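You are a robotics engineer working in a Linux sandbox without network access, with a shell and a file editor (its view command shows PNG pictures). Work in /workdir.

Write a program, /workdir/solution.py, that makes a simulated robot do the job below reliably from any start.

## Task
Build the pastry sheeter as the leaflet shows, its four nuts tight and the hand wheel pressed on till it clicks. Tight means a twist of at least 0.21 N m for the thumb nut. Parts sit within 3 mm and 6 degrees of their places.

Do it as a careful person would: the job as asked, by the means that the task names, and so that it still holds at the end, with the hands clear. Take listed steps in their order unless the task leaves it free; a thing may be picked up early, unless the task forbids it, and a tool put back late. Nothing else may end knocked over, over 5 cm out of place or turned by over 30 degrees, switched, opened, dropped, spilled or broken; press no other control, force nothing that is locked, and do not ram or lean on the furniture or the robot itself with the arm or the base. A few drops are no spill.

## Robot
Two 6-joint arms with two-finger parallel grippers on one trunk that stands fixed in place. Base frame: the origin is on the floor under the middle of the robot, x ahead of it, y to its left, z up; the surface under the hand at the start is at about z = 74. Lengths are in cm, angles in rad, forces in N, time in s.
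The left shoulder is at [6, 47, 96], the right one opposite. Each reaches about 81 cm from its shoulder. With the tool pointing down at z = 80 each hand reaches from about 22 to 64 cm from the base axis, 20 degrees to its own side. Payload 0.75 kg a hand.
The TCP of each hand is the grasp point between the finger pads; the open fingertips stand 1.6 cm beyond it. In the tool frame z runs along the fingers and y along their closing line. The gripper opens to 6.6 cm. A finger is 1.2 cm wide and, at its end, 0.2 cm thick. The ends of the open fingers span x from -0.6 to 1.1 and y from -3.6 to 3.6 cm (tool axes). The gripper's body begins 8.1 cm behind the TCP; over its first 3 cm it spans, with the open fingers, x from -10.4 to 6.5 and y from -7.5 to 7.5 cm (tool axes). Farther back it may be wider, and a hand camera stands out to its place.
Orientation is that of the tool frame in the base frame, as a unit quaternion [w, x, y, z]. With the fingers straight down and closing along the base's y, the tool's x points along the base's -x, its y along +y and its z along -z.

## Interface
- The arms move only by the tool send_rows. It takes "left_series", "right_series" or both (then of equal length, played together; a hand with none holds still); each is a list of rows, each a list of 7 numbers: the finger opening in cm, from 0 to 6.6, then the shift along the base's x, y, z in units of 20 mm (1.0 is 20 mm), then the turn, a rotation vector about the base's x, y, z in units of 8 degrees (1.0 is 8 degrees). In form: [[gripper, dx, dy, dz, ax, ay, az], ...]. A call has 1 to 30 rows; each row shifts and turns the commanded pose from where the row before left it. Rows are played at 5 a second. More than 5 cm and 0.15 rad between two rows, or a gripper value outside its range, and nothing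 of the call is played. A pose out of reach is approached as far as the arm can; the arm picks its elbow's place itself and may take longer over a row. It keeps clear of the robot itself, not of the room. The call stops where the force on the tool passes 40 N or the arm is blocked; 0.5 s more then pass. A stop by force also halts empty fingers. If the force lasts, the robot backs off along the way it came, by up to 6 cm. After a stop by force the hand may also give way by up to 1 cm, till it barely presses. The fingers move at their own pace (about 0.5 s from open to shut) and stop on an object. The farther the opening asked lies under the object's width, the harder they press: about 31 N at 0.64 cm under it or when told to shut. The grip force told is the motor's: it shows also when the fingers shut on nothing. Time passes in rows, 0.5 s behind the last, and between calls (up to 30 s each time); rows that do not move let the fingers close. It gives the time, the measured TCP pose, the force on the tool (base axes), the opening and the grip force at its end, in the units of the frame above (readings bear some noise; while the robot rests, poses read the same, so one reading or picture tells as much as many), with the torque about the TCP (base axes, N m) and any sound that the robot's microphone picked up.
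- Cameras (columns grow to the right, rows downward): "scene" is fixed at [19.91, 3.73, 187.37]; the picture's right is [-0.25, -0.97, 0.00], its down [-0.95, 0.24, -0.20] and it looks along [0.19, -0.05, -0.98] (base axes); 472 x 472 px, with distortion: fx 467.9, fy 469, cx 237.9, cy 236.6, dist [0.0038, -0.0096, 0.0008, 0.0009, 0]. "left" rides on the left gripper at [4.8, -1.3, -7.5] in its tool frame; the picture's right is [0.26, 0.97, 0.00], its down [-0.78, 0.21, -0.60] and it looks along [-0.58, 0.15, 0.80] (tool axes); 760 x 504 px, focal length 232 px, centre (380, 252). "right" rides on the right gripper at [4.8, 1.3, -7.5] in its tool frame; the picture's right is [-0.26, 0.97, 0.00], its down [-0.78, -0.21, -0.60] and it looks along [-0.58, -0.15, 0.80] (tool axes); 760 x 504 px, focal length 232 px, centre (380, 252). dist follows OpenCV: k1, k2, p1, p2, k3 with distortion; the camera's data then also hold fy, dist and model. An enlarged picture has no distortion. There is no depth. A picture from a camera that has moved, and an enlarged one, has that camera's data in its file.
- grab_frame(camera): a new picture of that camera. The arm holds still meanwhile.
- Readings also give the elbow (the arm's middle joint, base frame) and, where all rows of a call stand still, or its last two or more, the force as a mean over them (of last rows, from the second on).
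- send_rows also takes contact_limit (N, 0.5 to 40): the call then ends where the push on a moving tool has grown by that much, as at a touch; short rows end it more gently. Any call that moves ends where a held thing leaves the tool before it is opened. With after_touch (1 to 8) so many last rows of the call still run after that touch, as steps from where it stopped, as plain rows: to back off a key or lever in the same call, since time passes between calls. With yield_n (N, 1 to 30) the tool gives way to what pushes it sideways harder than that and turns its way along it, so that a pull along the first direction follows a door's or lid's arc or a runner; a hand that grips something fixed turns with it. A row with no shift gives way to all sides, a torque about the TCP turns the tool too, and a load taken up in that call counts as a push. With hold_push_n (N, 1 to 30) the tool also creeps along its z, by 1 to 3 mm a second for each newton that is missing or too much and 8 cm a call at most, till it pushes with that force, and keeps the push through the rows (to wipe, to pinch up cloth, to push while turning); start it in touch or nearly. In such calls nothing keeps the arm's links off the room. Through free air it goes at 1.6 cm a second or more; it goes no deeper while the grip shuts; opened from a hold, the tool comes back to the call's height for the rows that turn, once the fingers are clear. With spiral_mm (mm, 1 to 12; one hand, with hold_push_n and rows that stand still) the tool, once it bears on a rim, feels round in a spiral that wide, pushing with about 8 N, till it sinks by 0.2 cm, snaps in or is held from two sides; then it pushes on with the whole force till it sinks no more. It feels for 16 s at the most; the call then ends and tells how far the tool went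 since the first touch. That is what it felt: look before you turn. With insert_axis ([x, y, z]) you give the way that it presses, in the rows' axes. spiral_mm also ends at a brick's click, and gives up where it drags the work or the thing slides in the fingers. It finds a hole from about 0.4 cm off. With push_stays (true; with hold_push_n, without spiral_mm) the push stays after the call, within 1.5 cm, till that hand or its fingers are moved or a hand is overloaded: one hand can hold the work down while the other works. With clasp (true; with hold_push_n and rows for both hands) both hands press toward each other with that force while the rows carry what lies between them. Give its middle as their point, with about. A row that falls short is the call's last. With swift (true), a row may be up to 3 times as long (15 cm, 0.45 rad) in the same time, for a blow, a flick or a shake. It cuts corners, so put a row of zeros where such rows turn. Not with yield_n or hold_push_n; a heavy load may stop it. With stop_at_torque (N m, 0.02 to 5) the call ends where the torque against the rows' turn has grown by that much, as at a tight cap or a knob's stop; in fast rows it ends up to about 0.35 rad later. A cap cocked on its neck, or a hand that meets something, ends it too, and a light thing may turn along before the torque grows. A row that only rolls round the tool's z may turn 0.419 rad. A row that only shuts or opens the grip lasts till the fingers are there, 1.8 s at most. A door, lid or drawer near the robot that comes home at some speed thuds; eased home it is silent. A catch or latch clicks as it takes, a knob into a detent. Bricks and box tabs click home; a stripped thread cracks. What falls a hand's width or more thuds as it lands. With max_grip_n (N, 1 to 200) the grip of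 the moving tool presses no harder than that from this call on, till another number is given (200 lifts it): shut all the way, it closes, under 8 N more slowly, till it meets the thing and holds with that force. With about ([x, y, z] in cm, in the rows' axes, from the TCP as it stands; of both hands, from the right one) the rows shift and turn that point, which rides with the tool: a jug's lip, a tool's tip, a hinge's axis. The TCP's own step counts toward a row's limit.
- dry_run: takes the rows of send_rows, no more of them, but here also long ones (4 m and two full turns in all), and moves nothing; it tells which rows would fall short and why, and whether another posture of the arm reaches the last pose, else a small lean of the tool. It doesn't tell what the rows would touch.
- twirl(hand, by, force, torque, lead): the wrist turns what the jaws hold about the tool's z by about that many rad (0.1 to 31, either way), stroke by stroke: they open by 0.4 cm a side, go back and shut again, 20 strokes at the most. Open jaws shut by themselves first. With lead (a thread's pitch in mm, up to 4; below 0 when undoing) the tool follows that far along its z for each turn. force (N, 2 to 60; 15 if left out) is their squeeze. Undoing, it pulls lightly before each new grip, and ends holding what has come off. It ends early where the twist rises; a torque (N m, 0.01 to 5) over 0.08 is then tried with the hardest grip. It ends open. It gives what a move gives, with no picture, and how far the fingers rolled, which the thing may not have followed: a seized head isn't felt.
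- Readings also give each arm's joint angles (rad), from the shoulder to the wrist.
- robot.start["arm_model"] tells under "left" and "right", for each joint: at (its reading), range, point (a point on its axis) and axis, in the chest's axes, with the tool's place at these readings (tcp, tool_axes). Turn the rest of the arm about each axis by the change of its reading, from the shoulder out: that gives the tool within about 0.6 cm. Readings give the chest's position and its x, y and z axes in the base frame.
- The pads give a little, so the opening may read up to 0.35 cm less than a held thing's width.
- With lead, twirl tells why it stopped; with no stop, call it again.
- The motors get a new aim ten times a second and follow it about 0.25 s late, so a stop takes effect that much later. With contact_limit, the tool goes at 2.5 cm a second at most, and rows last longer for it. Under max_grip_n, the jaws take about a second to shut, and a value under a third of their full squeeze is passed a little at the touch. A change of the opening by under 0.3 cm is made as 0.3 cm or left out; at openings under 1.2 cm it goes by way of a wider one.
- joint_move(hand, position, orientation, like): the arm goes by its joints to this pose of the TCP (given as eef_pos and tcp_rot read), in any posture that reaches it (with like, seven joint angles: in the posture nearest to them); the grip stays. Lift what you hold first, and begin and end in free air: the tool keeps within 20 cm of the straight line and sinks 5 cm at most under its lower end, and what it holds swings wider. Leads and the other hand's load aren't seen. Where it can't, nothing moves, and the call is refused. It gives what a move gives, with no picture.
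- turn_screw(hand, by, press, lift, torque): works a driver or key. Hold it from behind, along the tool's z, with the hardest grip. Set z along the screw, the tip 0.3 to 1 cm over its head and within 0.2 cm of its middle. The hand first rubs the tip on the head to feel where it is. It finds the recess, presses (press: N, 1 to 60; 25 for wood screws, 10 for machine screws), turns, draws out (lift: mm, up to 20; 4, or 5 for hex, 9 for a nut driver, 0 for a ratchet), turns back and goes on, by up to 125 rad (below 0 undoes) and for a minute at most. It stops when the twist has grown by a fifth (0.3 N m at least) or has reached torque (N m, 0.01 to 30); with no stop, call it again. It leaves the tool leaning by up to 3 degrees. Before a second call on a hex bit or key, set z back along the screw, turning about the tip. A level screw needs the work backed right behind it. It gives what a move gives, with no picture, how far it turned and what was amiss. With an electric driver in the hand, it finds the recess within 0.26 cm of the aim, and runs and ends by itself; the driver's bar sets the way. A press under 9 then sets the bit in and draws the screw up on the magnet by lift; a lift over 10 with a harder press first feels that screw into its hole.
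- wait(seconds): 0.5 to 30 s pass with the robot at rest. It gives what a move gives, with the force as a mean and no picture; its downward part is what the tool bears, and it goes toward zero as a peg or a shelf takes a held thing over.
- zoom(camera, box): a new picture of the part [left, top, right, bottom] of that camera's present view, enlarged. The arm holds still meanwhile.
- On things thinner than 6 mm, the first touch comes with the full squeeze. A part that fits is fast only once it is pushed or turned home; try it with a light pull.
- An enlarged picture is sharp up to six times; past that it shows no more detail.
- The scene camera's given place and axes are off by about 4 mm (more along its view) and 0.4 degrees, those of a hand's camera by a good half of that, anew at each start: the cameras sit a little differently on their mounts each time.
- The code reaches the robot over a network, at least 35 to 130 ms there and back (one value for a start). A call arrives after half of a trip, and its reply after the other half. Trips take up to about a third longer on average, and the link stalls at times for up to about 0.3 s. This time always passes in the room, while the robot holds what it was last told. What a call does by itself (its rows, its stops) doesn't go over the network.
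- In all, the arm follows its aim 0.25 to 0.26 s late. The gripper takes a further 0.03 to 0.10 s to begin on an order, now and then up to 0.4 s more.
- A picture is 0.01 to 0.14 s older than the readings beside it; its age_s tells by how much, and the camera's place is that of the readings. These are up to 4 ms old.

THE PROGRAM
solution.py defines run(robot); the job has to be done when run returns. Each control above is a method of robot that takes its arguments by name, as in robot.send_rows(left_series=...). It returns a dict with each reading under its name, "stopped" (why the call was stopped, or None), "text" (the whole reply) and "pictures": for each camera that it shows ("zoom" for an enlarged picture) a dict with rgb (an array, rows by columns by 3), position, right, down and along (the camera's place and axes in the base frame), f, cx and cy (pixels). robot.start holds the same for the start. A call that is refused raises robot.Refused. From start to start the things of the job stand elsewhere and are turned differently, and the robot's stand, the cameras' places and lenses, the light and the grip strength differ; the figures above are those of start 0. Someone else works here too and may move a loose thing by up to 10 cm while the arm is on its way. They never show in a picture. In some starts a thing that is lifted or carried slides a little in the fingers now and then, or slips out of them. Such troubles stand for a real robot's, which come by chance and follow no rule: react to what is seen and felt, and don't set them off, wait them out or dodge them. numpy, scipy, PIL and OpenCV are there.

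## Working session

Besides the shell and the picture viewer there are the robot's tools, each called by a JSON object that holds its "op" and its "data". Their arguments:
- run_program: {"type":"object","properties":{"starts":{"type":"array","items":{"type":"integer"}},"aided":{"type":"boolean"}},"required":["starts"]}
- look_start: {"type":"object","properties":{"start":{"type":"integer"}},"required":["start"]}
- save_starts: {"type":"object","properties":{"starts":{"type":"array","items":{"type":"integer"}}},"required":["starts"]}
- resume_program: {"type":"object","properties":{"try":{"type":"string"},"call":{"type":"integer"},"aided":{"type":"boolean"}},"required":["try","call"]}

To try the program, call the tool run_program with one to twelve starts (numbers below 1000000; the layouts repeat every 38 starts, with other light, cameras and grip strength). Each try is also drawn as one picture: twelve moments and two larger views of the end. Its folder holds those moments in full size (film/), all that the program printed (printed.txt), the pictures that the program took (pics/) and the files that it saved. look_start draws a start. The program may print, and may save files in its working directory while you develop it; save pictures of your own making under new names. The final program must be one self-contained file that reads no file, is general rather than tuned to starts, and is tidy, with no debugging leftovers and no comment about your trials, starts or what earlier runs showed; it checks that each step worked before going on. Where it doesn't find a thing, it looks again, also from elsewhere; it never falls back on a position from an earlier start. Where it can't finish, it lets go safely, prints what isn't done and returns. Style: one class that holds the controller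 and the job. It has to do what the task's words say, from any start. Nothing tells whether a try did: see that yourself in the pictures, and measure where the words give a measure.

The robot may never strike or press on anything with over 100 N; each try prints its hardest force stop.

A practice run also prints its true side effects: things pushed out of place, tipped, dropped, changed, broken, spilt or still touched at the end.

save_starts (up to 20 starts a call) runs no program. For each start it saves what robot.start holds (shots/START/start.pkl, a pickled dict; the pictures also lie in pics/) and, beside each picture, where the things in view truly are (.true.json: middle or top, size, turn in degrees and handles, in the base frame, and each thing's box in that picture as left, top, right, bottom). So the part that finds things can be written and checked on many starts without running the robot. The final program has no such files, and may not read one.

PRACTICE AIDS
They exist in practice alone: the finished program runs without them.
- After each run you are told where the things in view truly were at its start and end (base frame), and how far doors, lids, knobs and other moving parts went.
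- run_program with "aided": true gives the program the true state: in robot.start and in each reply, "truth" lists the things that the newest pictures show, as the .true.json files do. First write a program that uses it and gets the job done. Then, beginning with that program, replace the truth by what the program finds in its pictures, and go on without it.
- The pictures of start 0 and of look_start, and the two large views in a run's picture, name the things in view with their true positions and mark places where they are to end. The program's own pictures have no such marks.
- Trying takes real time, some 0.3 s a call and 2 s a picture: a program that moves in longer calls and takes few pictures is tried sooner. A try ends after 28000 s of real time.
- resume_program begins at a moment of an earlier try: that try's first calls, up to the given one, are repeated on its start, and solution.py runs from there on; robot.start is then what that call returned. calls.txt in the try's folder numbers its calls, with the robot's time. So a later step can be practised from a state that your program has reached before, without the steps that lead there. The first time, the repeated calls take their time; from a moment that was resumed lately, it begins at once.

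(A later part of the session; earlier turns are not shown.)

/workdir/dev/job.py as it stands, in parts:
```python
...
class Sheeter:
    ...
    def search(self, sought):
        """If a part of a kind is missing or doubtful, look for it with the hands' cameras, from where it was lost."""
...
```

```bash
cd /workdir; export OMP_NUM_THREADS=1 OPENBLAS_NUM_THREADS=1; grep -n "plan long" runs/058_start60/log.txt runs/058_start70/log.txt; awk '/plan long/{f=1} f{print; n++} n>45{exit}' runs/058_start60/log.txt | cut -c1-150; cat dev/mv.py; grep -n "def joint_play" -A22 src/a_geometry.py; grep -n "def moments" -A14 src/a_geometry.py; grep -n "MOMENT" src/a_geometry.py
```

```text
runs/058_start60/log.txt:196:359 m11 plan long-axle roller 3s cost 16.1 left -1.5/+10 
runs/058_start60/log.txt:211:387 m11 plan long-axle roller 3s cost 14.3 left -1.5/+10 
runs/058_start60/log.txt:222:398 m12 plan long-axle roller 2s cost 12.3 left -1.5/+10 
runs/058_start60/log.txt:233:409 m12 plan long-axle roller 2s cost 13.9 left -1.6/+9 
runs/058_start60/log.txt:239:413 m12 plan long-axle roller 2s cost 12.3 left -1.6/+11 
runs/058_start70/log.txt:160:278 m8 plan long-axle roller 2s cost 16.8 left +1.5/-10 
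runs/058_start70/log.txt:170:292 m9 plan long-axle roller 2s cost 15.5 left +1.5/-10 
runs/058_start70/log.txt:179:305 m9 plan long-axle roller 2s cost 15.8 left +1.6/-10 
359 m11 plan long-axle roller 3s cost 16.1 left -1.5/+10 
    363 sight long-axle sc 0.53 n 146 mm[-2.6  3.3 -0.1] deg[ 0.  -0.5  0.2]
    364 slide [-1.6 -0.8  1.1] F[ 2. -2.  7.] d29.9
    365 sight long-axle sc 0.47 n 130 mm[-0.1  0.  -0.6] deg[ 0.  -0.2  0. ]
    366 settle 1 mm[ 0.   0.3 -1.4] deg[-0.2 -0.3 -0.1]
    367 slide [0.4 1.3 0.3] F[ 2. -2.  7.] d29.7
    369 settle 2 mm[ 0.   0.4 -0.1] deg[-0.  -0.2  0.2]
    370 shut 3.93
   STOP 371 send_rows stopped in row 4 (left hand): the held thing left the tool; the commanded pose is now the measured o
Trouble: stopped in row 4 (left hand): the held thing left the tool; the commanded pose is now the measured one
371 m11 RECOVER [0.0, 2.61]
    373 slide [ 3.5 -1.3  2.3] F[ -1.  -1. -11.] d31.0
385 m11 survey loro(31,28)?3r0
    387 search long-axle sc 0.64 n 238 mm[-2.4  3.5  0.8] deg[0.  1.1 0.1]
    387 MAKE_OUT long-axle r9 sc 0.76= n 238 at [31.3 28.3 77.1] up 1/91 8s
387 m11 plan long-axle roller 3s cost 14.3 left -1.5/+10 
    390 sight long-axle sc 0.46 n 141 mm[-0.6  0.3 -1. ] deg[ 0.  -2.2 -0.2]
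    390 MAKE_OUT long-axle r3 sc 0.50= n 141 at [31.3 28.4 77. ] up 1/89 2s
    391 slide [-1.8 -0.3 -0.6] F[-2.  0.  6.] d29.7
    392 sight long-axle sc 0.43 n 130 mm[-0.2 -0.1 -0.6] deg[ 0.   0.3 -0.1]
    393 settle 1 mm[ 0.2 -0.9 -0.2] deg[0.1 0.4 0.2]
    394 slide [-0.4  0.8  0.6] F[2. 0. 7.] d29.5
    395 settle 1 mm[ 0.1  0.6 -0.6] deg[-0.1  0.1 -0.1]
    396 shut 3.93
    397 slide [ 1.   1.5 -2.9] F[  2.  -1. -17.] d29.8
    398 feel long-axle sc 0.59 n 111 mm[ 0.4 -0.6  0.1] deg[-0.   0.2 -0.1]
398 m12 plan long-axle roller 2s cost 12.3 left -1.5/+10 
    402 sight_base ? sc 0.52 n 85 mm[-0.   0.1 -0.3] deg[ 0. -0. -0.]
    403 feel long-axle sc 0.48 n 112 mm[-1.8 -0.5  5.3] deg[ 0.  -4.2 -0.3]
    404 slide [-0.2  1.3 -3.7] F[-19.  20.  -4.] d56.4
    405 sight_base ? sc 0.54 n 94 mm[2.2 0.1 0. ] deg[-0. -0. -0.]
    406 feel long-axle sc 0.61 n 112 mm[ 2.2  0.5 -4.9] deg[-0.   4.4  0.2]
   STOP 407 send_rows stopped in row 3 (left hand): the force on the tool passed its limit at 40 N (the readings are from 
Trouble: stopped in row 3 (left hand): the force on the tool passed its limit at 40 N (the readings are from after the stop); the commanded pose is no
407 m12 RECOVER [3.93, 2.61]
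    408 slide [  2.4  -1.8 -13.2] F[ 18. -18. -20.] d56.5
    409 feel long-axle sc 0.64 n 110 mm[ 0.3 -0.2  2.7] deg[ 0.  -1.6 -0.2]
409 m12 plan long-axle roller 2s cost 13.9 left -1.6/+9 
   STOP 411 send_rows stopped in row 9 (left hand): the force on the tool passed its limit at 40 N (the readings are from 
Trouble: stopped in row 9 (left hand): the force on the tool passed its limit at 40 N (the readings are from after the stop); the commanded pose is no
411 m12 RECOVER [3.93, 2.61]
    412 slide [ 1.5 -2.8 12.2] F[-22.  24. -12.] d59.6
    413 feel long-axle sc 0.59 n 111 mm[-0.6  0.3 -2.1] deg[-0.   2.   0.1]
413 m12 plan long-axle roller 2s cost 12.3 left -1.6/+11 
   STOP 415 send_rows stopped in row 6 (left hand): the force on the tool passed its limit at 40 N (the readings are from 
Trouble: stopped in row 6 (left hand): the force on the tool passed its limit at 40 N (the readings are from after the stop); the commanded pose is no
import sys; sys.path.insert(0,'/workdir/dev')
from wrap import *
run=sys.argv[1]; M=moves('/workdir/runs/%s/moves.pkl'%run); load={k.name:k.mass for k in KINDS}
for r in sys.argv[2:]:
    a,b=map(int,r.split('-'))
    for m in M:
        if a<=m['n']<=b:
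            L=load.get(m['held'],0); q0,q=m['q0'],m['q']; mid,half=joint_play(q,L); t0,t=tool_at(m['side'],q0),tool_at(m['side'],q)
            print(m['n'],'/'.join(w[:7] for w in m['who'][1:] if w!='slide')[:16].ljust(16),'rows',len(m['aims']),'d %.1f>%.1f z %.1f>%.1f M%.1f'%(joints_for(m['side'],t0)[1],joints_for(m['side'],t)[1],t0[2,3],t[2,3],moments(q,L)[0]),'dq',((q-q0)[1:3]*1e3).round(),'daim',((m['aims'][-1]-m['a0'])[1:3]*1e3).round(),'lead/half',((m['aims'][-1]-q-mid)/half)[1:3].round(1),'F',np.round(m['F']))
    print()
142:def joint_play(joints, load):
143-    """Middle and half width of the band in which a joint's command may lie without moving it."""
144-    on_shoulder, on_elbow = moments(joints, load)
145-    middle = np.array([0, -on_shoulder, -on_elbow, 0, 0, 0])
146-    half = np.array([2.8, 8 + 0.5 * abs(on_shoulder), 4.5 + 0.6 * abs(on_elbow), 3.5, 4.5, 2.5])
147-    return middle / 1000, half / 1000
148-
149-
150-# ---------------------------------------------------------------- shapes
151-
152-def sketch(**fields):
153-    """A shape: visible edges (points, tangents, radii, weights) and convex solids (planes, corners, dots)."""
154-    empty = dict(points=(0, 3), tangents=(0, 3), radii=(0,), weights=(0,),
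155-                 planes=(0, 10, 4), bounds=(0, 4), corners=(0, 3), dots=(0, 3))
156-    return Record(**{name: np.asarray(fields.get(name, np.zeros(size)), float) for name, size in empty.items()})
157-
158-
159-def join(*shapes):
160-    return Record(**{name: np.concatenate([vars(s)[name] for s in shapes]) for name in vars(sketch())})
161-
162-
163-def moved(shape, pose):
164-    rotation = pose[:3, :3].T
132:def moments(joints, load):
133-    """How hard the arm's weight and a load bear on the shoulder and the elbow, as their sag in mrad."""
134-    q = np.moveaxis(joints, -1, 0)
135-    elbow = UPPER_ARM[0] * np.cos(q[1]) + UPPER_ARM[2] * np.sin(q[1])
136-    forearm = FOREARM * np.sin(q[1] + q[2])
137-    hand = HAND_LENGTH * (np.sin(q[1] + q[2]) * np.cos(q[4]) + np.cos(q[1] + q[2]) * np.sin(q[4]) * np.cos(q[3]))
138-    return (0.30 * elbow + 0.25 * (elbow + forearm) + (0.09 + 0.5 * load) * (elbow + forearm + hand),
139-            0.14 * forearm + (0.05 + 0.5 * load) * (forearm + hand))
140-
141-
142-def joint_play(joints, load):
143-    """Middle and half width of the band in which a joint's command may lie without moving it."""
144-    on_shoulder, on_elbow = moments(joints, load)
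145-    middle = np.array([0, -on_shoulder, -on_elbow, 0, 0, 0])
146-    half = np.array([2.8, 8 + 0.5 * abs(on_shoulder), 4.5 + 0.6 * abs(on_elbow), 3.5, 4.5, 2.5])
101:FULL_STRETCH, SAFE_MOMENT, FULL_MOMENT = 59.2, 32.3, 36.5
```

```bash
cd /workdir; export OMP_NUM_THREADS=1 OPENBLAS_NUM_THREADS=1; python dev/mv.py 058_start60 397-420; python dev/mv.py 058_start70 290-318; awk '/plan long/{f=1} f{print; n++} n>32{exit}' runs/058_start70/log.txt | cut -c1-130 | tail -24
```

```text
397 lift             rows 4 d 28.9>29.3 z 78.3>81.0 M17.8 dq [-84. -16.] daim [-132.  -24.] lead/half [-1.7 -0.6] F [  2.  -1. -17.]
399 travel/line_up/i rows 7 d 29.3>35.0 z 81.0>96.1 M14.9 dq [-329. -221.] daim [-317. -229.] lead/half [-1.2 -0.9] F [  3.  -3. -14.]
400 travel/line_up/i rows 16 d 35.0>57.5 z 96.1>95.9 M35.8 dq [  887. -1270.] daim [  907. -1275.] lead/half [ 0.9 -1.1] F [-21.  21. -10.]
401 travel/line_up/i rows 8 d 57.5>55.1 z 95.9>85.8 M36.1 dq [ 66. 218.] daim [ 61. 243.] lead/half [0.7 1.1] F [ 1. -1.  2.]
404 line_up          rows 4 d 55.1>56.1 z 85.8>84.8 M36.7 dq [ 59. -85.] daim [  66. -118.] lead/half [ 1.  -1.9] F [-19.  20.  -4.]
407 line_up          rows 3 d 56.1>55.7 z 84.8>83.5 M36.5 dq [ 1. 36.] daim [-79.  67.] lead/half [-2.1  1.4] F [-9.  8. -3.]
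408 recover          rows 8 d 55.7>56.7 z 83.5>86.2 M36.7 dq [ -2. -92.] daim [-107.  -75.] lead/half [-2.6  2.6] F [ 18. -18. -20.]
411 travel/line_up/i rows 10 d 56.7>58.4 z 86.2>91.4 M36.9 dq [  -3. -173.] daim [ -69. -139.] lead/half [-5.1  5.5] F [ 5. -5.  2.]
412 recover          rows 11 d 58.4>59.6 z 91.4>96.6 M36.9 dq [  11. -190.] daim [   5. -185.] lead/half [1.2 1.5] F [-22.  24. -12.]
415 travel/line_up/i rows 12 d 59.6>59.3 z 96.6>94.4 M37.0 dq [ 6. 61.] daim [-197.  291.] lead/half [-6.5 21.9] F [-24.  23. -11.]
416 recover          rows 11 d 59.3>59.7 z 94.4>96.6 M37.0 dq [  2. -75.] daim [-109.  -44.] lead/half [-2.8  3.8] F [-2.  0.  0.]
417 recover          rows 10 d 59.7>59.6 z 96.6>95.8 M36.9 dq [ 0. 23.] daim [-144.   31.] lead/half [-4.1  1.7] F [ 6. -5.  2.]
418 set_jaw/recover/ rows 2 d 59.6>59.6 z 95.8>95.9 M27.7 dq [-1. -4.] daim [0. 0.] lead/half [1.3 1.2] F [-15.  15.  -6.]
419 recover          rows 9 d 59.6>59.7 z 95.9>100.8 M26.8 dq [-80.  -7.] daim [-122.   13.] lead/half [-0.7  3.8] F [ 14. -15.   0.]
420 travel/park/over rows 30 d 59.7>35.6 z 100.8>102.4 M6.4 dq [-1172.  1534.] daim [-1159.  1571.] lead/half [-2.   8.6] F [  4. -12.   4.]

290 set_jaw/pick/mou rows 2 d 36.3>36.3 z 78.1>78.1 M17.4 dq [-2.  0.] daim [0. 0.] lead/half [-1.  -0.1] F [-1. -0. -4.]
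291 lift             rows 4 d 36.3>36.6 z 78.1>81.1 M21.9 dq [-75. -13.] daim [-84. -22.] lead/half [-1.1 -0.8] F [ -2.   1. -15.]
293 travel/line_up/i rows 7 d 36.6>41.4 z 81.1>96.1 M19.7 dq [-265. -206.] daim [-265. -208.] lead/half [-1.3 -0.7] F [ -0.  -1. -15.]
294 travel/line_up/i rows 25 d 41.4>58.2 z 96.1>95.1 M36.5 dq [  711. -1071.] daim [  731. -1063.] lead/half [0.5 0.4] F [-21.  22.  -9.]
295 travel/line_up/i rows 9 d 58.2>57.7 z 95.1>85.5 M38.0 dq [144.  48.] daim [137.  79.] lead/half [0.3 3.1] F [ 4. -4.  2.]
298 line_up          rows 2 d 57.7>57.7 z 85.5>85.5 M38.0 dq [ 0. -1.] daim [-9. -9.] lead/half [-0.   2.4] F [-18.  20.  -5.]
299 settle           rows 4 d 57.7>57.5 z 85.5>83.7 M38.1 dq [21. 21.] daim [28. 24.] lead/half [0.3 1.9] F [-12.  12.  -3.]
300 settle           rows 3 d 57.5>58.0 z 83.7>84.1 M38.3 dq [ 17. -49.] daim [ 14. -54.] lead/half [0.4 0.9] F [-24.  25.  -5.]
301 settle           rows 2 d 58.0>58.2 z 84.1>84.1 M38.3 dq [  8. -18.] daim [ 11. -22.] lead/half [ 0.7 -0.2] F [-23.  26.  -5.]
302 settle           rows 3 d 58.2>58.3 z 84.1>84.4 M38.3 dq [  0. -11.] daim [-52.  -6.] lead/half [-1.  -0.2] F [ -3.   3. -15.]
303 settle           rows 2 d 58.3>58.0 z 84.4>83.7 M38.2 dq [-3. 26.] daim [-1. 28.] lead/half [-1.  -0.6] F [-8.  6. -3.]
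304 recover          rows 8 d 58.0>58.9 z 83.7>86.6 M38.4 dq [   5. -109.] daim [-97. -95.] lead/half [-2.4  2.2] F [ 17. -18. -19.]
307 travel/line_up/i rows 8 d 58.9>59.1 z 86.6>87.3 M38.3 dq [  1. -34.] daim [-112.  -25.] lead/half [-6.5  3. ] F [-0.  1.  0.]
308 recover          rows 14 d 59.1>59.9 z 87.3>90.4 M38.4 dq [  14. -131.] daim [-90. -94.] lead/half [-2.4  4.2] F [-25.  26.  -8.]
309 recover          rows 11 d 59.9>59.8 z 90.4>89.7 M38.3 dq [-0. 20.] daim [-152.   36.] lead/half [-4.2  2.4] F [-26.  26.  -9.]
310 set_jaw/recover/ rows 2 d 59.8>59.7 z 89.7>89.4 M28.8 dq [-3. 18.] daim [0. 0.] lead/half [ 1.4 -1.5] F [ 18. -16.   3.]
311 recover          rows 9 d 59.7>59.8 z 89.4>94.4 M28.2 dq [-69. -30.] daim [-122.   21.] lead/half [-1.   4.9] F [ 4. -4. -7.]
312 travel/park/over rows 30 d 59.8>36.6 z 94.4>102.7 M7.0 dq [-1273.  1526.] daim [-1264.  1571.] lead/half [-2.9 10.7] F [  4. -12.   3.]

    292 feel long-axle sc 0.78 n 136 mm[ 0.2 -0.2 -0.6] deg[ 0.  -0.2 -0.3]
292 m9 plan long-axle roller 2s cost 15.5 left +1.5/-10 
    296 sight_base ? sc 0.67 n 91 mm[-0.1 -0.4 -0.3] deg[ 0.  0. -0.]
    297 feel long-axle sc 0.72 n 135 mm[-0.4  0.2  0.3] deg[-0.   0.3 -0. ]
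    298 slide [-0.6  0.4  3.4] F[-18.  20.  -5.] d57.5
   STOP 303 send_rows stopped in row 2 (left hand): the force on the tool passed its limit at 40 N (the readings are from 
Trouble: stopped in row 2 (left hand): the force on the tool passed its limit at 40 N (the readings are from after the stop); the 
303 m9 RECOVER [3.94, 2.63]
    304 slide [  1.5  -1.8 -11.5] F[ 17. -18. -19.] d58.6
    305 feel long-axle sc 0.70 n 135 mm[-0.6  0.  -0.2] deg[ 0. -0. -0.]
305 m9 plan long-axle roller 2s cost 15.8 left +1.6/-10 
   STOP 307 send_rows stopped in row 4 (left hand): the force on the tool passed its limit at 40 N (the readings are from 
Trouble: stopped in row 4 (left hand): the force on the tool passed its limit at 40 N (the readings are from after the stop); the 
307 m9 RECOVER [3.94, 2.63]
   STOP 308 send_rows stopped in row 14 (left hand): the force on the tool passed its limit at 40 N (the readings are from
Trouble: stopped in row 14 (left hand): the force on the tool passed its limit at 40 N (the readings are from after the stop); the
308 m9 RECOVER [3.94, 2.63]
   STOP 309 send_rows stopped in row 5 (left hand): the force on the tool passed its limit at 40 N (the readings are from 
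Trouble: stopped in row 5 (left hand): the force on the tool passed its limit at 40 N (the readings are from after the stop); the 
309 m9 RECOVER [3.94, 2.63]
    311 slide [-4.1  4.4 10.5] F[ 4. -4. -7.] d60.6
323 m9 MACHINE sc 0.63 mm[ 0.2 -0.2  2.9] deg[-0.5 -0.2 -0. ]
    326 sight_base ? sc 0.60 n 339 mm[-0.   0.4 -0. ] deg[ 0.2 -0.1  0.1]
326 m10 MACHINE sc 0.60 mm[0.  0.5 0. ] deg[ 0.2 -0.2  0.1]
```

```bash
cd /workdir; ls -d runs/*_start22 runs/*_start32 runs/*_start3862 runs/*_start3824 2>/dev/null; for r in $(ls -d runs/0[3-5]*_start22 runs/0[3-5]*_start32); do echo $r; grep -n "plan long\|plan short\|plan red\|plan bridge\|Trouble" $r/log.txt | cut -c1-110 | head -14; done
```

```text
runs/040_start22
runs/040_start32
runs/041_start22
runs/043_start22
runs/044_start22
runs/044_start32
runs/040_start22
runs/040_start32
runs/041_start22
runs/043_start22
161:277 m9 plan long-axle roller 2s cost 12.1 left -1.5/+10 
171:289 m9 plan long-axle roller 2s cost 10.8 left -1.5/+10 
179:Trouble: stopped in row 2 (left hand): the force on the tool passed its limit at 40 N (the readings are fr
184:Trouble: stopped in row 10 (left hand): the force on the tool passed its limit at 40 N (the readings are f
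189:Trouble: stopped in row 9 (left hand): the force on the tool passed its limit at 40 N (the readings are fr
196:Trouble: stopped in row 13 (left hand): the force on the tool passed its limit at 40 N (the readings are f
203:Trouble: stopped in row 12 (left hand): the force on the tool passed its limit at 40 N (the readings are f
207:Trouble: stopped in row 6 (left hand): the force on the tool passed its limit at 40 N (the readings are fr
211:Trouble: stopped in row 8 (left hand): the force on the tool passed its limit at 40 N (the readings are fr
221:380 m12 plan long-axle roller 4s cost 24.1 right +1.5/+40 via [ 30. -10.  96.] -3.0/+20
225:384 m12 plan long-axle roller 3s cost 28.1 right +1.5/+30 via [ 30. -10.  96.] -3.0/+20
233:Trouble: the long-axle roller was not between the fingers
239:416 m13 plan long-axle roller 3s cost 21.9 right +1.5/-10 via [30. 10. 96.] -1.5/+20
242:419 m13 plan long-axle roller 3s cost 21.8 right +1.5/-10 via [30. 10. 96.] -1.5/+20
runs/044_start22
165:281 m9 plan long-axle roller 2s cost 14.4 left -1.5/+10 
175:293 m9 plan long-axle roller 2s cost 12.8 left -1.5/+10 
183:307 m10 plan red block 0s cost 3.0 right +0.0/-20 
193:320 m10 plan red block 0s cost 1.6 right +0.0/-20 
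204:339 m11 plan red block 1s cost 8.9 right +0.0/-30 via [28.  9. 74.] table
214:353 m11 plan red block 0s cost 6.6 right +0.0/-30 via [28.  9. 74.] table
218:361 m11 plan red block 0s cost 2.3 left +0.0/-15 
228:375 m12 plan red block 0s cost 1.1 left -0.1/-16 
240:392 m12 plan short-axle roller 2s cost 6.7 left +0.0/+20 
250:406 m12 plan short-axle roller 0s cost 5.4 left +0.0/+20 
316:509 m17 plan bridge plate 0s cost 9.7 right -1.2/+40 
326:522 m17 plan bridge plate 0s cost 4.3 right -1.2/+40 
360:Trouble: the hand wheel does not click
runs/044_start32
160:277 m9 plan long-axle roller 2s cost 18.6 left +1.5/-10 
170:291 m10 plan long-axle roller 2s cost 15.2 left +1.5/-10 
178:307 m10 plan red block 1s cost 7.5 right +0.0/-0 via [35. -5. 74.] table
188:319 m10 plan red block 0s cost 6.6 right -0.0/-0 via [35. -5. 74.] table
192:327 m11 plan red block 0s cost 2.8 left -1.6/+20 
202:340 m11 plan red block 0s cost 1.3 left -1.6/+20 
214:357 m11 plan red block 0s cost 3.1 right +0.0/-25 
224:369 m12 plan red block 0s cost 1.7 right +0.0/-25 
235:384 m14 plan short-axle roller 2s cost 8.1 left +0.0/-10 
245:396 m14 plan short-axle roller 1s cost 6.9 left +0.0/-10 
304:Trouble: the white block was not between the fingers
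332:538 m18 plan bridge plate 0s cost 9.6 right +1.2/-40 
342:553 m19 plan bridge plate 0s cost 4.3 right +1.1/-40 
387:Trouble: the hand wheel does not click
```

```bash
cd /workdir; for r in 052_start9 052_start23 052_start29 058_start61; do echo $r; awk '/plan hand wheel/{f=1} f{print; n++} n>60{exit}' runs/$r/log.txt | grep -v "settle\|slide" | cut -c1-120 | head -22; ls runs/$r | grep "s17\|press" | tr '\n' ' '; done
```

```text
052_start9
654 m17 plan hand wheel 3s None
    658 sight hand whee sc 0.66 n 284 mm[-1.9  2.2  0.2] deg[-0.2 -0.1 -0.9]
    660 sight hand whee sc 0.64 n 262 mm[-0.3  0.  -0. ] deg[-0.   0.1 -0. ]
    664 shut 2.27
    666 feel hand whee sc 0.65 n 230 mm[ 0.6 -0.7 -0.1] deg[-0.3  0.2  0.2]
666 m17 plan hand wheel 0s None
    670 feel hand whee sc 0.63 n 230 mm[-0.1 -0.2  0.2] deg[0.1 0.  0. ]
674 m17 plan hand wheel 2s cost 45.4 left +0.0/+20 via [ 30. -10.  86.] +2.7/+75
    681 sight hand whee sc 0.66 n 294 mm[-0.9 -0.8 -0.9] deg[ 0.3  0.  -0.2]
    683 sight hand whee sc 0.62 n 273 mm[ 0.2  0.1 -0.1] deg[-0.2  0.3 -0. ]
    687 shut 2.27
    689 feel hand whee sc 0.63 n 198 mm[-0.3 -0.5  0.1] deg[-0.5  1.2 -0.4]
689 m17 plan hand wheel 0s cost 42.7 left +0.0/+21 via [ 30. -10.  86.] +2.7/+75
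    691 feel hand whee sc 0.67 n 200 mm[ 0.3  0.4 -0.3] deg[-0.1 -0.2 -0. ]
    694 sight hand whee sc 0.67 n 154 mm[-2.2 -1.3 -0.3] deg[ 0.4 -0.8  0.1]
    696 sight hand whee sc 0.56 n 136 mm[-0.  -0.7 -0.5] deg[ 0.1 -0.3  1.2]
    700 shut 1.26
    703 feel hand whee sc 0.65 n 53 mm[-0.  -0.3  0. ] deg[-0.7  0.3 -0.2]
703 m18 plan hand wheel 0s cost 13.3 right +2.7/+75 
    710 sight_base base sc 0.00 n 0 mm[0. 0. 0.] deg[ 0.  0. -0.]
    711 feel hand whee sc 0.72 n 50 mm[ 0.2  0.1 -0.4] deg[ 0.5 -0.7 -0.3]
   STOP 715 send_rows stopped in row 2 (right hand): it sank and bears again, or is held from two sides; the commanded p
state_0654_s17.pkl state_0703_press.pkl state_0731_s17.pkl state_0769_press.pkl state_0792_s17.pkl state_0818_s17.pkl 052_start23
656 m20 plan hand wheel 2s None
    663 sight hand whee sc 0.65 n 295 mm[ 4.2 -0.8 -2.6] deg[ 0.2  0.1 -1.4]
    665 sight hand whee sc 0.58 n 271 mm[-0.1 -0.3 -0.1] deg[-0.1  0.   0. ]
    671 shut 2.29
    673 feel hand whee sc 0.62 n 213 mm[-1.2  0.   1.3] deg[ 0.4  0.9 -0. ]
673 m20 plan hand wheel 0s None
    677 feel hand whee sc 0.63 n 213 mm[ 0.1 -0.5  0. ] deg[-0.1  0.1  0.2]
681 m20 plan hand wheel 3s None
    686 sight hand whee sc 0.58 n 291 mm[ 0.3 -0.  -0.8] deg[0.2 0.  0.3]
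    688 sight hand whee sc 0.56 n 269 mm[-0.   0.2 -0. ] deg[-0.  -0.2  0.3]
    692 shut 2.29
    694 feel hand whee sc 0.59 n 214 mm[-0.2  0.3  0.2] deg[-0.   0.4 -0. ]
694 m21 plan hand wheel 0s None
    696 feel hand whee sc 0.57 n 212 mm[ 0.1  0.4 -0.8] deg[-0.2  0.1  0.2]
700 m21 plan hand wheel 2s cost 47.2 right +0.0/+20 via [ 30. -10.  86.] +2.7/+72
    705 sight hand whee sc 0.63 n 190 mm[1.7 0.5 0. ] deg[ 0.3 -0.4 -1.3]
    707 sight hand whee sc 0.63 n 189 mm[-0.4  0.2 -0.4] deg[-0.   0.1  0.1]
    711 shut 2.29
    713 feel hand whee sc 0.71 n 179 mm[ 0.1 -0.7 -0.3] deg[-0.1 -0.  -0. ]
713 m21 plan hand wheel 0s cost 43.2 right -0.1/+20 via [ 30. -10.  86.] +2.7/+72
    716 feel hand whee sc 0.54 n 178 mm[-0.2 -0.9 -0. ] deg[-0.1  0.2 -0. ]
    719 sight hand whee sc 0.68 n 133 mm[ 2.5 -0.4  2.2] deg[-0.1 -0.1  0.8]
state_0656_s17.pkl state_0732_press.pkl state_0752_s17.pkl state_0793_s17.pkl state_0821_s17.pkl state_0835_s17.pkl 052_start29
644 m19 plan hand wheel 3s cost 43.9 right +0.0/+14~ via [ 30. -10.  86.] +2.7/+78
    649 sight hand whee sc 0.68 n 258 mm[ 2.3 -2.5  0.4] deg[ 0.3 -0.1 -0.8]
    651 sight hand whee sc 0.66 n 251 mm[-0.   0.1  0. ] deg[ 0.1  0.1 -0.1]
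    655 shut 2.46
    657 feel hand whee sc 0.69 n 219 mm[ 0.6  3.1 -0.7] deg[ 6.9 -0.1  0.2]
657 m19 plan hand wheel 0s None
    659 feel hand whee sc 0.76 n 214 mm[ 0.2 -0.4 -0.1] deg[-0.  -0.2  0.1]
663 m20 plan hand wheel 1s cost 36.9 right +0.0/+20 via [ 30. -10.  96.] +2.7/+75
    668 sight hand whee sc 0.75 n 185 mm[ 0.7 -0.5 -1.1] deg[-0.  -0.3 -0.5]
    668 MAKE_OUT hand whee r3 sc 0.79= n 185 at [ 28.3 -11.5  73.9] up 0/90 3s
    670 sight hand whee sc 0.70 n 175 mm[-0.4  0.1 -0. ] deg[-0.2  0.1 -0.1]
    674 shut 2.29
    676 feel hand whee sc 0.73 n 166 mm[-0.5  0.6 -0.5] deg[ 0.1  0.  -0. ]
676 m20 plan hand wheel 1s cost 34.9 right +0.0/+20 via [ 30. -10.  96.] +2.7/+75
    678 feel hand whee sc 0.56 n 167 mm[ 0.2 -0.1 -0.2] deg[0.1 0.1 0.1]
    681 sight hand whee sc 0.69 n 137 mm[-5.  -1.4  0.4] deg[-0.1  0.7  0.3]
    683 sight hand whee sc 0.64 n 125 mm[ 0.5  0.  -0. ] deg[-0.1  0.1  0. ]
    690 shut 1.28
    693 feel hand whee sc 0.72 n 53 mm[ 0.1  0.4 -1.5] deg[ 0.6 -2.   0.2]
693 m21 plan hand wheel 0s cost 4.8 left +2.9/+73 
    702 sight_base base sc 0.00 n 0 mm[0. 0. 0.] deg[ 0.  0. -0.]
    703 feel hand whee sc 0.67 n 53 mm[-0.3  0.1  0. ] deg[0.  0.1 0. ]
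state_0644_s17.pkl state_0693_press.pkl state_0725_s17.pkl state_0768_press.pkl state_0796_press.pkl state_0796_s17.pkl 058_start61
1469 m82 plan hand wheel 2s None
    1476 sight hand whee sc 0.67 n 293 mm[ 6.2 -3.6 -2.4] deg[ 0.1  0.1 -1.1]
    1478 sight hand whee sc 0.58 n 273 mm[-0.3 -0.1 -0.1] deg[-0.   0.1  0.1]
    1482 shut 2.28
    1484 feel hand whee sc 0.64 n 210 mm[-0.8 -0.1  0.6] deg[0.5 0.9 0. ]
1484 m83 plan hand wheel 0s None
    1488 feel hand whee sc 0.64 n 211 mm[-0.2 -0.   0.3] deg[ 0.2  0.3 -0. ]
1492 m83 plan hand wheel 3s None
    1497 sight hand whee sc 0.65 n 291 mm[-1.1 -1.  -0.2] deg[ 0.1 -0.2 -0.2]
    1499 sight hand whee sc 0.64 n 272 mm[ 0.1  0.2 -0.4] deg[0.1 0.1 0. ]
    1503 shut 2.28
    1505 feel hand whee sc 0.65 n 210 mm[ 0.6  1.2 -0.2] deg[ 0.1  0.2 -0.1]
1505 m83 plan hand wheel 0s None
    1507 feel hand whee sc 0.64 n 215 mm[0.2 0.3 0.3] deg[ 0.1 -0.  -0.2]
1511 m83 plan hand wheel 2s cost 46.8 right +0.0/+20 via [ 30. -10.  86.] +2.7/+72
    1516 sight hand whee sc 0.59 n 194 mm[ 1.2  0.6 -0.1] deg[ 0.1 -0.4 -0.2]
    1518 sight hand whee sc 0.60 n 178 mm[-0.3  0.3 -0. ] deg[-0.   0.1  0.1]
    1523 shut 2.28
    1525 feel hand whee sc 0.67 n 165 mm[ 0.2 -0.2 -0.1] deg[ 0.  -0.1  0.2]
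1525 m84 plan hand wheel 0s cost 44.6 right +0.0/+20 via [ 30. -10.  86.] +2.7/+72
    1528 feel hand whee sc 0.54 n 163 mm[-0.3 -0.5  0.3] deg[ 0.1  0.1 -0. ]
    1531 sight hand whee sc 0.66 n 144 mm[ 0.4 -1.6  2. ] deg[0.2 0.2 0.9]
state_1469_s17.pkl state_1635_s17.pkl state_1691_s17.pkl state_1710_s17.pkl state_1858_s17.pkl state_2004_s17.pkl state_2053_s17.pkl state_2092_s17.pkl state_2231_s17.pkl state_2381_s17.pkl 
```

```bash
cd /workdir; cp -r src dev/src_ctx13; cat dev/sub.py; cat src/f_looking.py; sed -n 1,22p src/a_geometry.py
```

```text
def sub(p,*pairs):
    p='/workdir/src/'+p if '/' not in p else p
    s=open(p).read()
    for a,b in pairs:
        if isinstance(a,tuple):
            i=s.index(a[0]); j=s.index(a[1],i) if a[1] else len(s); s=s[:i]+b+s[j:]
        else:
            assert a in s,(p,a); s=s.replace(a,b)
    open(p,'w').write(s)

    # ------------------------------------------------------------ looking

    def zoom(self, camera, centre, half):
        """An enlarged picture round a pixel; half is half its height, and it is kept inside the picture."""
        size = self.lenses[camera].size
        half = size / size[1] * min(half, size[1] / 2)
        centre = np.clip(centre, half, size - half)
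        box_corners = np.rint(np.r_[centre - half, centre + half]).astype(int).tolist()
        return self.robot.zoom(camera=camera, box=box_corners)["pictures"]["zoom"]

    def scene_view(self):
        """The work area as one picture, put together from enlarged pieces."""
        whole = self.robot.grab_frame(camera="scene")["pictures"]["scene"]
        lens, pose = self.lenses["scene"], camera_pose(whole)
        grid = np.array(list(product(*(np.linspace(*span, 30) for span in WORK_AREA), (TABLE,))))
        places = pixels(lens, carry(inverse(pose), grid))
        places = places[((places > 0) & (places < lens.size)).all(1)]
        coarse = cv2.resize(whole["rgb"], None, fx=3, fy=3).astype(np.float32)
        canvas = coarse.copy()
        third = lens.size[1] / 3
        for cell in np.unique(places // third, axis=0):
            piece = self.zoom("scene", (cell + 0.5) * third, third / 2 + 4)
            scale = 3 * lens.focal / piece["f"]
            offset = 3 * lens.centre - 0.5 - scale * (np.array([piece["cx"], piece["cy"]]) - 0.5)
            warp = np.c_[scale * np.eye(2), offset], canvas.shape[1::-1]
            fine = cv2.warpAffine(piece["rgb"].astype(np.float32), *warp)
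            covered = cv2.warpAffine(np.ones(piece["rgb"].shape[:2], np.float32), *warp) > 0.999
            canvas[covered] = fine[covered] * np.median((coarse[covered] + 1) / (fine[covered] + 1), 0)
        return make_view(canvas, 3 * lens.focal, 3 * lens.centre, self.scene_error @ pose)

    def hand_view(self, hand, points=None, margin=1.5):
        """A picture from a hand's camera, enlarged to the points if any are given."""
        lens = self.lenses[hand.side]
        centre, half = lens.centre, lens.size[1]
        if points is not None:
            local = carry(inverse(self.tool(hand) @ hand.mount @ hand.skew), points)
            pad = margin * lens.focal / np.maximum(local[:, 2:], 3)
            low, high = (np.clip(pixels(lens, local) + sign * pad, 0, lens.size) for sign in (-1, 1))
            centre = (low.min(0) + high.max(0)) / 2
            half = max(90, *((high.max(0) - low.min(0)) / 2 * lens.size[1] / lens.size))
        picture = self.zoom(hand.side, centre, half)
        joints = joints_for(hand.side, camera_pose(picture) @ inverse(hand.mount), 60.5)[0]
        tool = tool_at(hand.side, joints + hand.offsets)
        view = make_view(picture["rgb"], picture["f"], (picture["cx"], picture["cy"]),
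                         tool @ hand.mount @ hand.skew)
        view.hand, view.joints, view.tool = hand, joints, tool
        return view

    def aimed_at(self, view, part=None, whole=False):
        """The view with everything but the given part, or the base, or the whole machine, standing in the way."""
        things = [(other.kind.shape, other.pose) for other in self.parts
                  if not (other is part or self.holder(other) or whole and other.seat)]
        if part is not None and self.base is not None:
            things.append((BASE.shape, self.base))
        for hand in self.hands * bool(view.hand):
            fingers = (own_fingers if hand is view.hand else gripper)(round(self.width(hand), 1))
            things.append((fingers, self.tool(hand)))
            if hand.part and hand.part is not part:
                things.append((hand.part.kind.shape, self.held_pose(hand)))
        view.blockers = join(*(moved(shape, inverse(view.pose) @ pose) for shape, pose in things))
        return view

    def close_view(self, hand, part, margin=1.5):
        return self.aimed_at(self.hand_view(hand, carry(part.pose, part.kind.shape.corners), margin), part)

    def spot(self, view):
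        """Add the parts that the view shows and that are not known yet."""
        table, _ = counter_top(view)
        for sought in KINDS[1:]:
            alike = (LONG_ROLLER, SHORT_ROLLER) if sought is SHORT_ROLLER else (sought,)
            wanted = [k for k in alike for _ in range(k.count - sum(part.kind is k for part in self.parts))]
            if not wanted or sought is LONG_ROLLER:
                continue
            free = ~np.any([self.scenery] + [footprint(*thing) for thing in self.standing(stands=False)], 0)
            self.aimed_at(view, sought)
            stray, places = any(k.name in self.lost for k in wanted), []
            fits = [(upright(found.pose @ inverse(stance), TABLE) @ stance,
                     found.score - sum(self.distrust(k, found.pose) for k in alike))
                    for stance in sought.stances[:None if stray else 1]
                    for found in find(view, sought, shift(0, 0, TABLE) @ stance, len(wanted) + 2, table, free)]
            for pose, score in sorted(fits, key=lambda both: -both[1]):
                if len(places) < len(wanted) and all(length(pose[:2, 3] - other[:2, 3]) > 2 for other, _ in places):
                    places.append((pose, score))
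            if wanted[0] is LONG_ROLLER and places:
                places = [(max(pose @ turn(2, [0, 180]), key=lambda end: stub_evidence(view, end)), score)
                          for pose, score in places]
                stubs = [stub_evidence(view, pose) for pose, score in places if score > places[0][1] - 0.12] + [1.0]
                wanted = wanted if stubs[0] > stubs[1] else wanted[::-1]
            for k, (pose, score) in zip(wanted, places):
                self.note(k, pose, score, stray)

    def distrust(self, part, pose):
        """What a match loses for lying in the scenery, out of reach, or where the part was sought in vain."""
        misses = sum(name == part.name and length(pose[:2, 3] - place) < 2 for name, place in self.misses)
        remote = min(length((pose[:3, 3] - shoulder)[:2]) for shoulder in SHOULDER.values()) > 76
        return 0.1 * misses + 0.17 * self.scenery[cell_of(pose[:3, 3])] + 0.15 * remote

    def open_seats(self, part):
        return [seat for seat in SEATS if seat.kind is part and part is not WHEEL and not self.part_on(seat)]

    def fit_on(self, view, seat):
        """Fit a part where it belongs; being there counts in its favour."""
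        found = fit(view, seat.kind.shape, self.base @ seat.pose, doubt(0.7, 0.07), (7, 4, 3))
        found.score += 0.08 * self.is_on(seat, found.pose) * (found.score > seat.kind.sure)
        return found

    def is_on(self, seat, pose, play=0.3, height=0.25):
        """Whether a part in a pose lies on its seat: both its ends within the play, and level."""
        local, reach = inverse(self.base @ seat.pose) @ pose, seat.kind.shape.corners[:16, 0].max()
        aside = length(local[:2, 3]) + reach * abs(local[1, 0]) * (seat.kind is not NUT) / 2
        rolls = seat.kind is LONG_ROLLER or seat.kind is SHORT_ROLLER
        level = abs(local[2, 0]) < 0.04 if rolls else local[2, 2] > np.cos(np.radians(5))
        right_way_round = seat.kind is not LONG_ROLLER or local[0, 0] > 0
        return aside < play and -0.3 < local[2, 3] < height and level and right_way_round

    def make_out(self, view, part, centre, radius, without=(), rivals=()):
        """Fit a part that has come to rest near a point, in any stance and on anything; rivals are fits to beat."""
        world, lost = self.world(without=without), part.name in self.lost
        heights, image = height_map(world), from_above(view, TABLE)
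        bare = image[image.any(-1) & (heights == TABLE) & ~self.scenery]
        poses = resting_poses(part, centre, radius, heights)
        poses += [pose for _, pose in self.stands if on_stand(part, pose) and length(pose[:3, 3] - centre) < radius + 4
                  and all(apart(pose, other.pose)[0] > 3 for other in self.parts)]
        fits = fits_near(unexplained(view, world), part.shape, poses, 0.85, ANYHOW, tries=24, pitch=0.4)
        for found in fits:
            shown = in_sight(view, carry(inverse(view.pose) @ found.pose, filled(part.shape)))
            perched = carry(found.pose, part.shape.corners)[:, 2].min() > TABLE + 1.5
            found.score *= np.interp(shown.mean(), (0.3, 0.7), (0.5, 1))
            found.score -= perched * (0.04 if lost else 0.2)
        fits += [*rivals, *(self.fit_on(view, seat) for seat in self.open_seats(part))]
        for found in fits:
            found.score *= credit(part.shape, found.seen)
            if len(bare):
                tone = np.percentile(bare, 70, 0) * (1.3 if part.colour == "black" else 1)
                found.score *= np.sqrt(colour_match(view, part, found.pose, tone, ["steel", "wood", "green"]))
            found.score -= self.distrust(part, found.pose)
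        return best_fit(fits)

    def note(self, part, pose, score, stray):
        """Add a part to the known ones.  A stray one may lie in any way, and is to be looked at closely."""
        self.parts.append(Record(kind=part, pose=pose, seat=None, fast=False, relays=0, stray=stray, unsure=stray,
                                 doubt=20 * max(0.0, (0.6 if stray else 0.5) - score)))
        if score > 0.35 and on_stand(part, pose) and all(apart(pose, other)[0] > 3 for _, other in self.stands):
            self.stands.append((part.stand, pose))

    def overview(self):
        """The work area with the arms parked; an arm that still hides some of the table swings out for a moment."""
        for hand in self.hands:
            self.park(hand)
        view = self.scene_view()
        for hand in self.hands:
            arm = whole_arm(hand.side, self.joints(hand))
            x, y = GROUND[footprint(arm, np.eye(4), view.pose[:3, 3])].T
            if np.sum((x > NEAR_EDGE) & (np.abs(y) < 45)) * CELL ** 2 > 45:
                self.travel(hand, self.parking(hand, 15), 3.0)
                view = filled_in(view, arm, self.scene_view(), whole_arm(hand.side, self.joints(hand)))
                self.park(hand)
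        return view

    def find_base(self):
        view = self.overview()
        table, bare = counter_top(view)
        bases = find(view, BASE, shift(0, 0, TABLE), 1, table, np.ones(bare.shape, bool))
        if not bases:
            raise RuntimeError("the base is not to be seen")
        self.base = upright(bases[0].pose, TABLE)

    def find_machine(self):
        """Look whether a knock has shifted the machine, first from afar and then from close by."""
        shape = join(BASE.shape, *(moved(part.kind.shape, part.seat.pose) for part in self.parts if part.seat))
        self.shift_machine(locate(self.overview(), shape, poses_round(self.base, range(-20, 21, 4)), 5.0, LEVEL), 0.8)
        hand = self.hands_near(self.base[:3, 3])[0]
        self.look_from_above(hand, self.base[:3, 3] + 4 * UP)
        self.shift_machine(self.sight_base(hand, 1.5, LEVEL), 0.2)
        self.knocked = False

    def shift_machine(self, found, least_shift):
        pose = upright(found.pose, TABLE)
        if found.score > 0.35 and np.dot(apart(pose, self.base), (1, 0.15)) > least_shift:
            for part in self.parts:
                part.pose = pose @ inverse(self.base) @ part.pose if part.seat else part.pose
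            self.base = pose

    def survey(self):
        """Look over the whole table, forget the parts that are gone from their places, and find the missing ones."""
        if self.knocked:
            self.find_machine()
        view = self.overview()
        table, _ = counter_top(view)
        for part in [part for part in self.loose() if part.unsure or not part.stray]:
            found = recognise(self.aimed_at(view, part), part.kind, part.pose, table)
            view.blockers = sketch()
            if found.score < 0.25 and found.seen > 0.6 * len(visible_edges(view, part.kind.shape, part.pose).points):
                self.forget(part)
        self.spot(view)
        self.map_table(view)

    def search(self, sought):
        """If a part of a kind is missing or doubtful, look for it with the hands' cameras, from where it was lost."""
        doubtful = [part for part in self.loose() if part.kind is sought and part.doubt > 2][:1]
        for part in doubtful:
            self.forget(part)
        if sum(part.kind is sought for part in self.parts) == sought.count:
            return
        origin, best, enough = self.lost.get(sought.name, self.base[:2, 3]), Record(score=0.0), sought.sure + 0.15
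        grid = sorted(product((26, 41, 56), range(-54, 52, 15)), key=lambda place: length(place - origin))
        for rank, place in product((0, 1), [part.pose[:2, 3] for part in doubtful] + [origin] + grid):
            target, half = np.r_[place, TABLE + 2], 10 + sought.shape.bounds[0, 3]
            hand = self.hands_near(target)[rank]
            if self.look_from_above(hand, target, 3 * sought.shape.bounds[0, 3]):
                view = self.aimed_at(self.hand_view(hand, target + rectangle((-half, half), (-half, half), 0)), sought)
                rivals = [locate(view, sought.shape, part.pose[None], 2.0, ANYHOW) for part in doubtful
                          if length(part.pose[:2, 3] - place) < 9]
                for part, found in zip(doubtful, rivals):
                    found.score += 0.12 * (found.score > sought.sure and apart(part.pose, found.pose)[0] < 1.5)
                best = best_fit([best, self.make_out(view, sought, target, 9.0, (), rivals)])
                if best.score > enough:
                    self.note(sought, best.pose, 1.0, True)
                    return self.claim_seat(self.parts[-1])
                enough = max(enough - (0.02 if sought.name in self.lost else 0.005), sought.sure + 0.07)
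        raise LookupError(f"a {sought.name} is nowhere to be seen")

    def hands_near(self, point):
        return sorted(self.hands, key=lambda hand: length(point - SHOULDER[hand.side]))

    def look_from_above(self, hand, target, distance=0.0):
        """Bring a hand's camera over a point, at about a distance; False if the arm cannot."""
        tools, distances = vantages(hand, target)
        if len(tools):
            self.make_room(hand)
            self.travel(hand, tools[np.argmin(np.abs(distances - distance) + strain(hand, tools))], 4.0)
        return len(tools) > 0

    def loose(self):
        return [part for part in self.parts if not (part.seat or self.holder(part))]

    def forget(self, part):
        self.parts = [other for other in self.parts if other is not part]

    def map_table(self, view):
        """Note where the table is bare or only hidden by a known part."""
        known = self.standing(without=[part for part in self.parts if part.doubt > 3])
        covered = np.any([footprint(*thing, view.pose[:3, 3]) for thing in known], 0)
        bare = counter_top(view)[1] | cv2.dilate(covered.astype(np.uint8), np.ones((13, 13)))
        self.bare = cv2.morphologyEx(bare, cv2.MORPH_CLOSE, np.ones((7, 7))) > 0
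        behind = np.abs(GROUND[0, :, 1] - self.base[1, 3]) < 25
        for hand in self.hands:
            hand.far_edge = max(FAR_EDGE, np.percentile((GROUND[..., 0] * self.bare).max(0)[behind], 10) - 2)

    def map_scenery(self):
        """Note the wide stretches that show neither the table nor the job's things; the hands keep above them."""
        other = cv2.morphologyEx(np.uint8(~self.bare), cv2.MORPH_CLOSE, np.ones((25, 25)))
        wide = cv2.morphologyEx(np.pad(other, 60, "edge"), cv2.MORPH_OPEN, np.ones((61, 61)))
        self.scenery = wide[60:-60, 60:-60] > 0
        for hand in self.hands:
            hand.floor = TABLE + 2.5 * self.scenery
        for part in self.parts:
            part.doubt += 20 * self.distrust(part.kind, part.pose)

    # ------------------------------------------------------------ calibrating

    def lookouts(self, hand, target):
        """The vantages of a point from which a hand learns the most about its arm."""
        tools, distance = vantages(hand, target)
        joints = joints_for(hand.side, tools)[0]
        errors = 1e-3 * np.diag(ARM_ERRORS)
        cameras = tool_at(hand.side, joints[:, None] + errors[:, :6]) @ hand.mount @ [to_pose(e[6:]) for e in errors]
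        motions = shift(*-target) @ cameras @ inverse(tools @ hand.mount)[:, None] @ shift(*target)
        effects = 1e3 * np.c_[20 * motions[..., (2, 0, 1), (1, 2, 0)], motions[..., :3, 3]]
        effects = np.concatenate([effects, np.tile(np.eye(6)[2:5], (len(tools), 1, 1))], 1)
        gains = effects @ effects.transpose(0, 2, 1) / (0.03 * (distance / 25) ** 2)[:, None, None] ** 2
        chosen = []
        for _ in range(5):
            chosen.append(np.argmax(np.linalg.slogdet(np.eye(15) + gains[chosen].sum(0) + gains)[1]))
        return tools[sorted(chosen, key=lambda k: joints[k, 5])]

    def sight_base(self, hand, span, prior, whole=False):
        """Fit the base, or the whole machine, in a hand's picture; what that says of the camera comes with it."""
        view = self.aimed_at(self.hand_view(hand, carry(self.base, BASE.shape.corners), span + 1), whole=whole)
        mounted = [moved(part.kind.shape, part.seat.pose) for part in self.parts if whole and part.seat]
        shape = join(BASE.shape, *mounted)
        found = locate(view, shape, poses_round(self.base, (0, -4, 4) if span > 2 else (0,)), span, prior)
        found = fit(view, shape, found.pose, prior, (4, 3), self.base)
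        found.view, found.seen_as = view, inverse(view.pose) @ found.pose
        return found

    def adjust(self):
        """Find the joint offsets, the cameras' skew and the base's place that explain all sightings best."""
        floor = inverse(doubt(0.06, 0.03))
        sightings = [(k, hand, found, np.linalg.cholesky(inverse(inverse(found.weight) + floor)).T)
                     for k, hand in enumerate(self.hands) for found in hand.sightings]

        def unpack(x):
            return x[:24].reshape(2, 12) * ARM_ERRORS, nudged(self.base, np.r_[0, 0, x[24] / 10, x[25:], 0])

        def misfit(x):
            arms, base = unpack(x)
            errors = [root @ step_between(base, tool_at(hand.side, found.view.joints + arms[k, :6]) @ hand.mount
                                          @ to_pose(arms[k, 6:]) @ found.seen_as) for k, hand, found, root in sightings]
            return np.r_[np.ravel(errors), x[:24], x[24:] / 3]

        solution = least_squares(misfit, np.zeros(27), loss="soft_l1", f_scale=2.0)
        arms, self.base = unpack(solution.x)
        for hand, arm in zip(self.hands, arms):
            hand.offsets, hand.skew = arm[:6], to_pose(arm[6:])
        return np.sqrt((solution.fun[:-27].reshape(-1, 6) ** 2).mean(1))

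    def calibrate(self):
        """Let each arm look at the base from several postures, and learn where its tool truly is."""
        first_guess = self.base
        for hand in self.hands:
            hand.sightings = []
        for hand in self.hands_near(self.base[:3, 3]):
            for tool in self.lookouts(hand, self.base[:3, 3] + 4 * UP):
                self.travel(hand, tool, 4.0)
                found = self.sight_base(hand, 5.0 if len(hand.sightings) < 2 else 2.0, doubt(5, 3))
                if found.score > 0.3:
                    hand.sightings.append(found)
                    misfits = self.adjust()
            self.park(hand)
            if len(hand.sightings) < 3 or np.median(misfits) > 3:
                raise RuntimeError("the sightings of the base do not agree")
        self.scene_error = shift(*(self.base - first_guess)[:3, 3]) @ self.scene_error
        self.base = max(self.base @ turn(2, [0, 180]), key=self.base_evidence)
        for hand in self.hands:
            hand.sightings = []

    def base_evidence(self, base):
        fits = (fit(found.view, BASE.shape, found.pose @ inverse(self.base) @ base, doubt(0.3, 0.1), (3,))
                for hand in self.hands for found in hand.sightings)
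        return sum(found.score for found in fits)
"""Builds the pastry sheeter with both arms.

Every part is an edge model that is fitted to the pictures.  The arms calibrate
themselves on the sheeter's base, and each grasp, hand-over and insertion is
chosen for reach and clearance.  Lengths are in cm, poses are 4 x 4 matrices.
"""
import heapq
import re
from contextlib import suppress
from functools import lru_cache
from itertools import islice, product
from types import SimpleNamespace as Record

import cv2
import numpy as np
from scipy.optimize import least_squares
from scipy.spatial import ConvexHull
from scipy.spatial.transform import Rotation

TABLE, NEAR_EDGE, FAR_EDGE = 74.0, 22.0, 61.0
WORK_AREA = ((17.0, 79.0), (-66.0, 54.0))
UP = np.array([0.0, 0.0, 1.0])
```

```bash
cd /workdir; cat > /tmp/sc.py <<'E'
import glob,re,numpy as np,collections
D=collections.defaultdict(list)
for f in sorted(glob.glob('runs/0[3-5]*/log.txt')):
    for l in open(f):
        m=re.search(r'SCREW (\w) lean (\d+) arc ([\d.]+) left ([-\d.]+).*\| (.*)',l)
        if m and float(m[4])>2.2: D[(f[5:-8],m[1],int(m[2]))]+=[float(x) for x in m[5].split()]
for k,v in D.items(): print(k,len(v),'med %.0f max %.0f p95 %.0f'%(np.median(v),max(v),np.percentile(v,95)))
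E
python /tmp/sc.py
```

```text
('030_start14', 'r', 20) 47 med 0 max 12 p95 8
('030_start14', 'r', 0) 50 med 8 max 13 p95 13
('030_start14', 'l', 30) 61 med -2 max 22 p95 11
('030_start14', 'l', 0) 30 med 8 max 14 p95 14
('036_start0', 'r', 30) 44 med -7 max 9 p95 7
('036_start0', 'r', 0) 30 med 8 max 13 p95 11
('036_start0', 'l', 0) 20 med 7 max 10 p95 10
('036_start7', 'l', 0) 30 med 7 max 11 p95 11
('036_start7', 'l', 30) 56 med -4 max 23 p95 15
('036_start7', 'r', 0) 44 med 6 max 11 p95 9
('036_start7', 'r', 30) 45 med -1 max 14 p95 8
('036_start8', 'r', 0) 88 med 7 max 16 p95 13
('038_start1', 'r', 0) 78 med 6 max 14 p95 12
('038_start1', 'r', 30) 42 med -6 max 12 p95 9
('038_start1', 'r', 10) 58 med 2 max 11 p95 10
('038_start10', 'r', 10) 51 med 1 max 12 p95 8
('038_start10', 'r', 0) 45 med 6 max 11 p95 10
('038_start10', 'l', 30) 45 med -4 max 10 p95 9
('038_start10', 'l', 20) 45 med -3 max 12 p95 6
('058_start47', 'r', 30) 48 med -8 max 11 p95 7
('058_start61', 'l', 20) 37 med -2 max 11 p95 8
('058_start61', 'l', 30) 39 med -6 max 9 p95 5
('058_start61', 'l', 0) 78 med 7 max 16 p95 12
```

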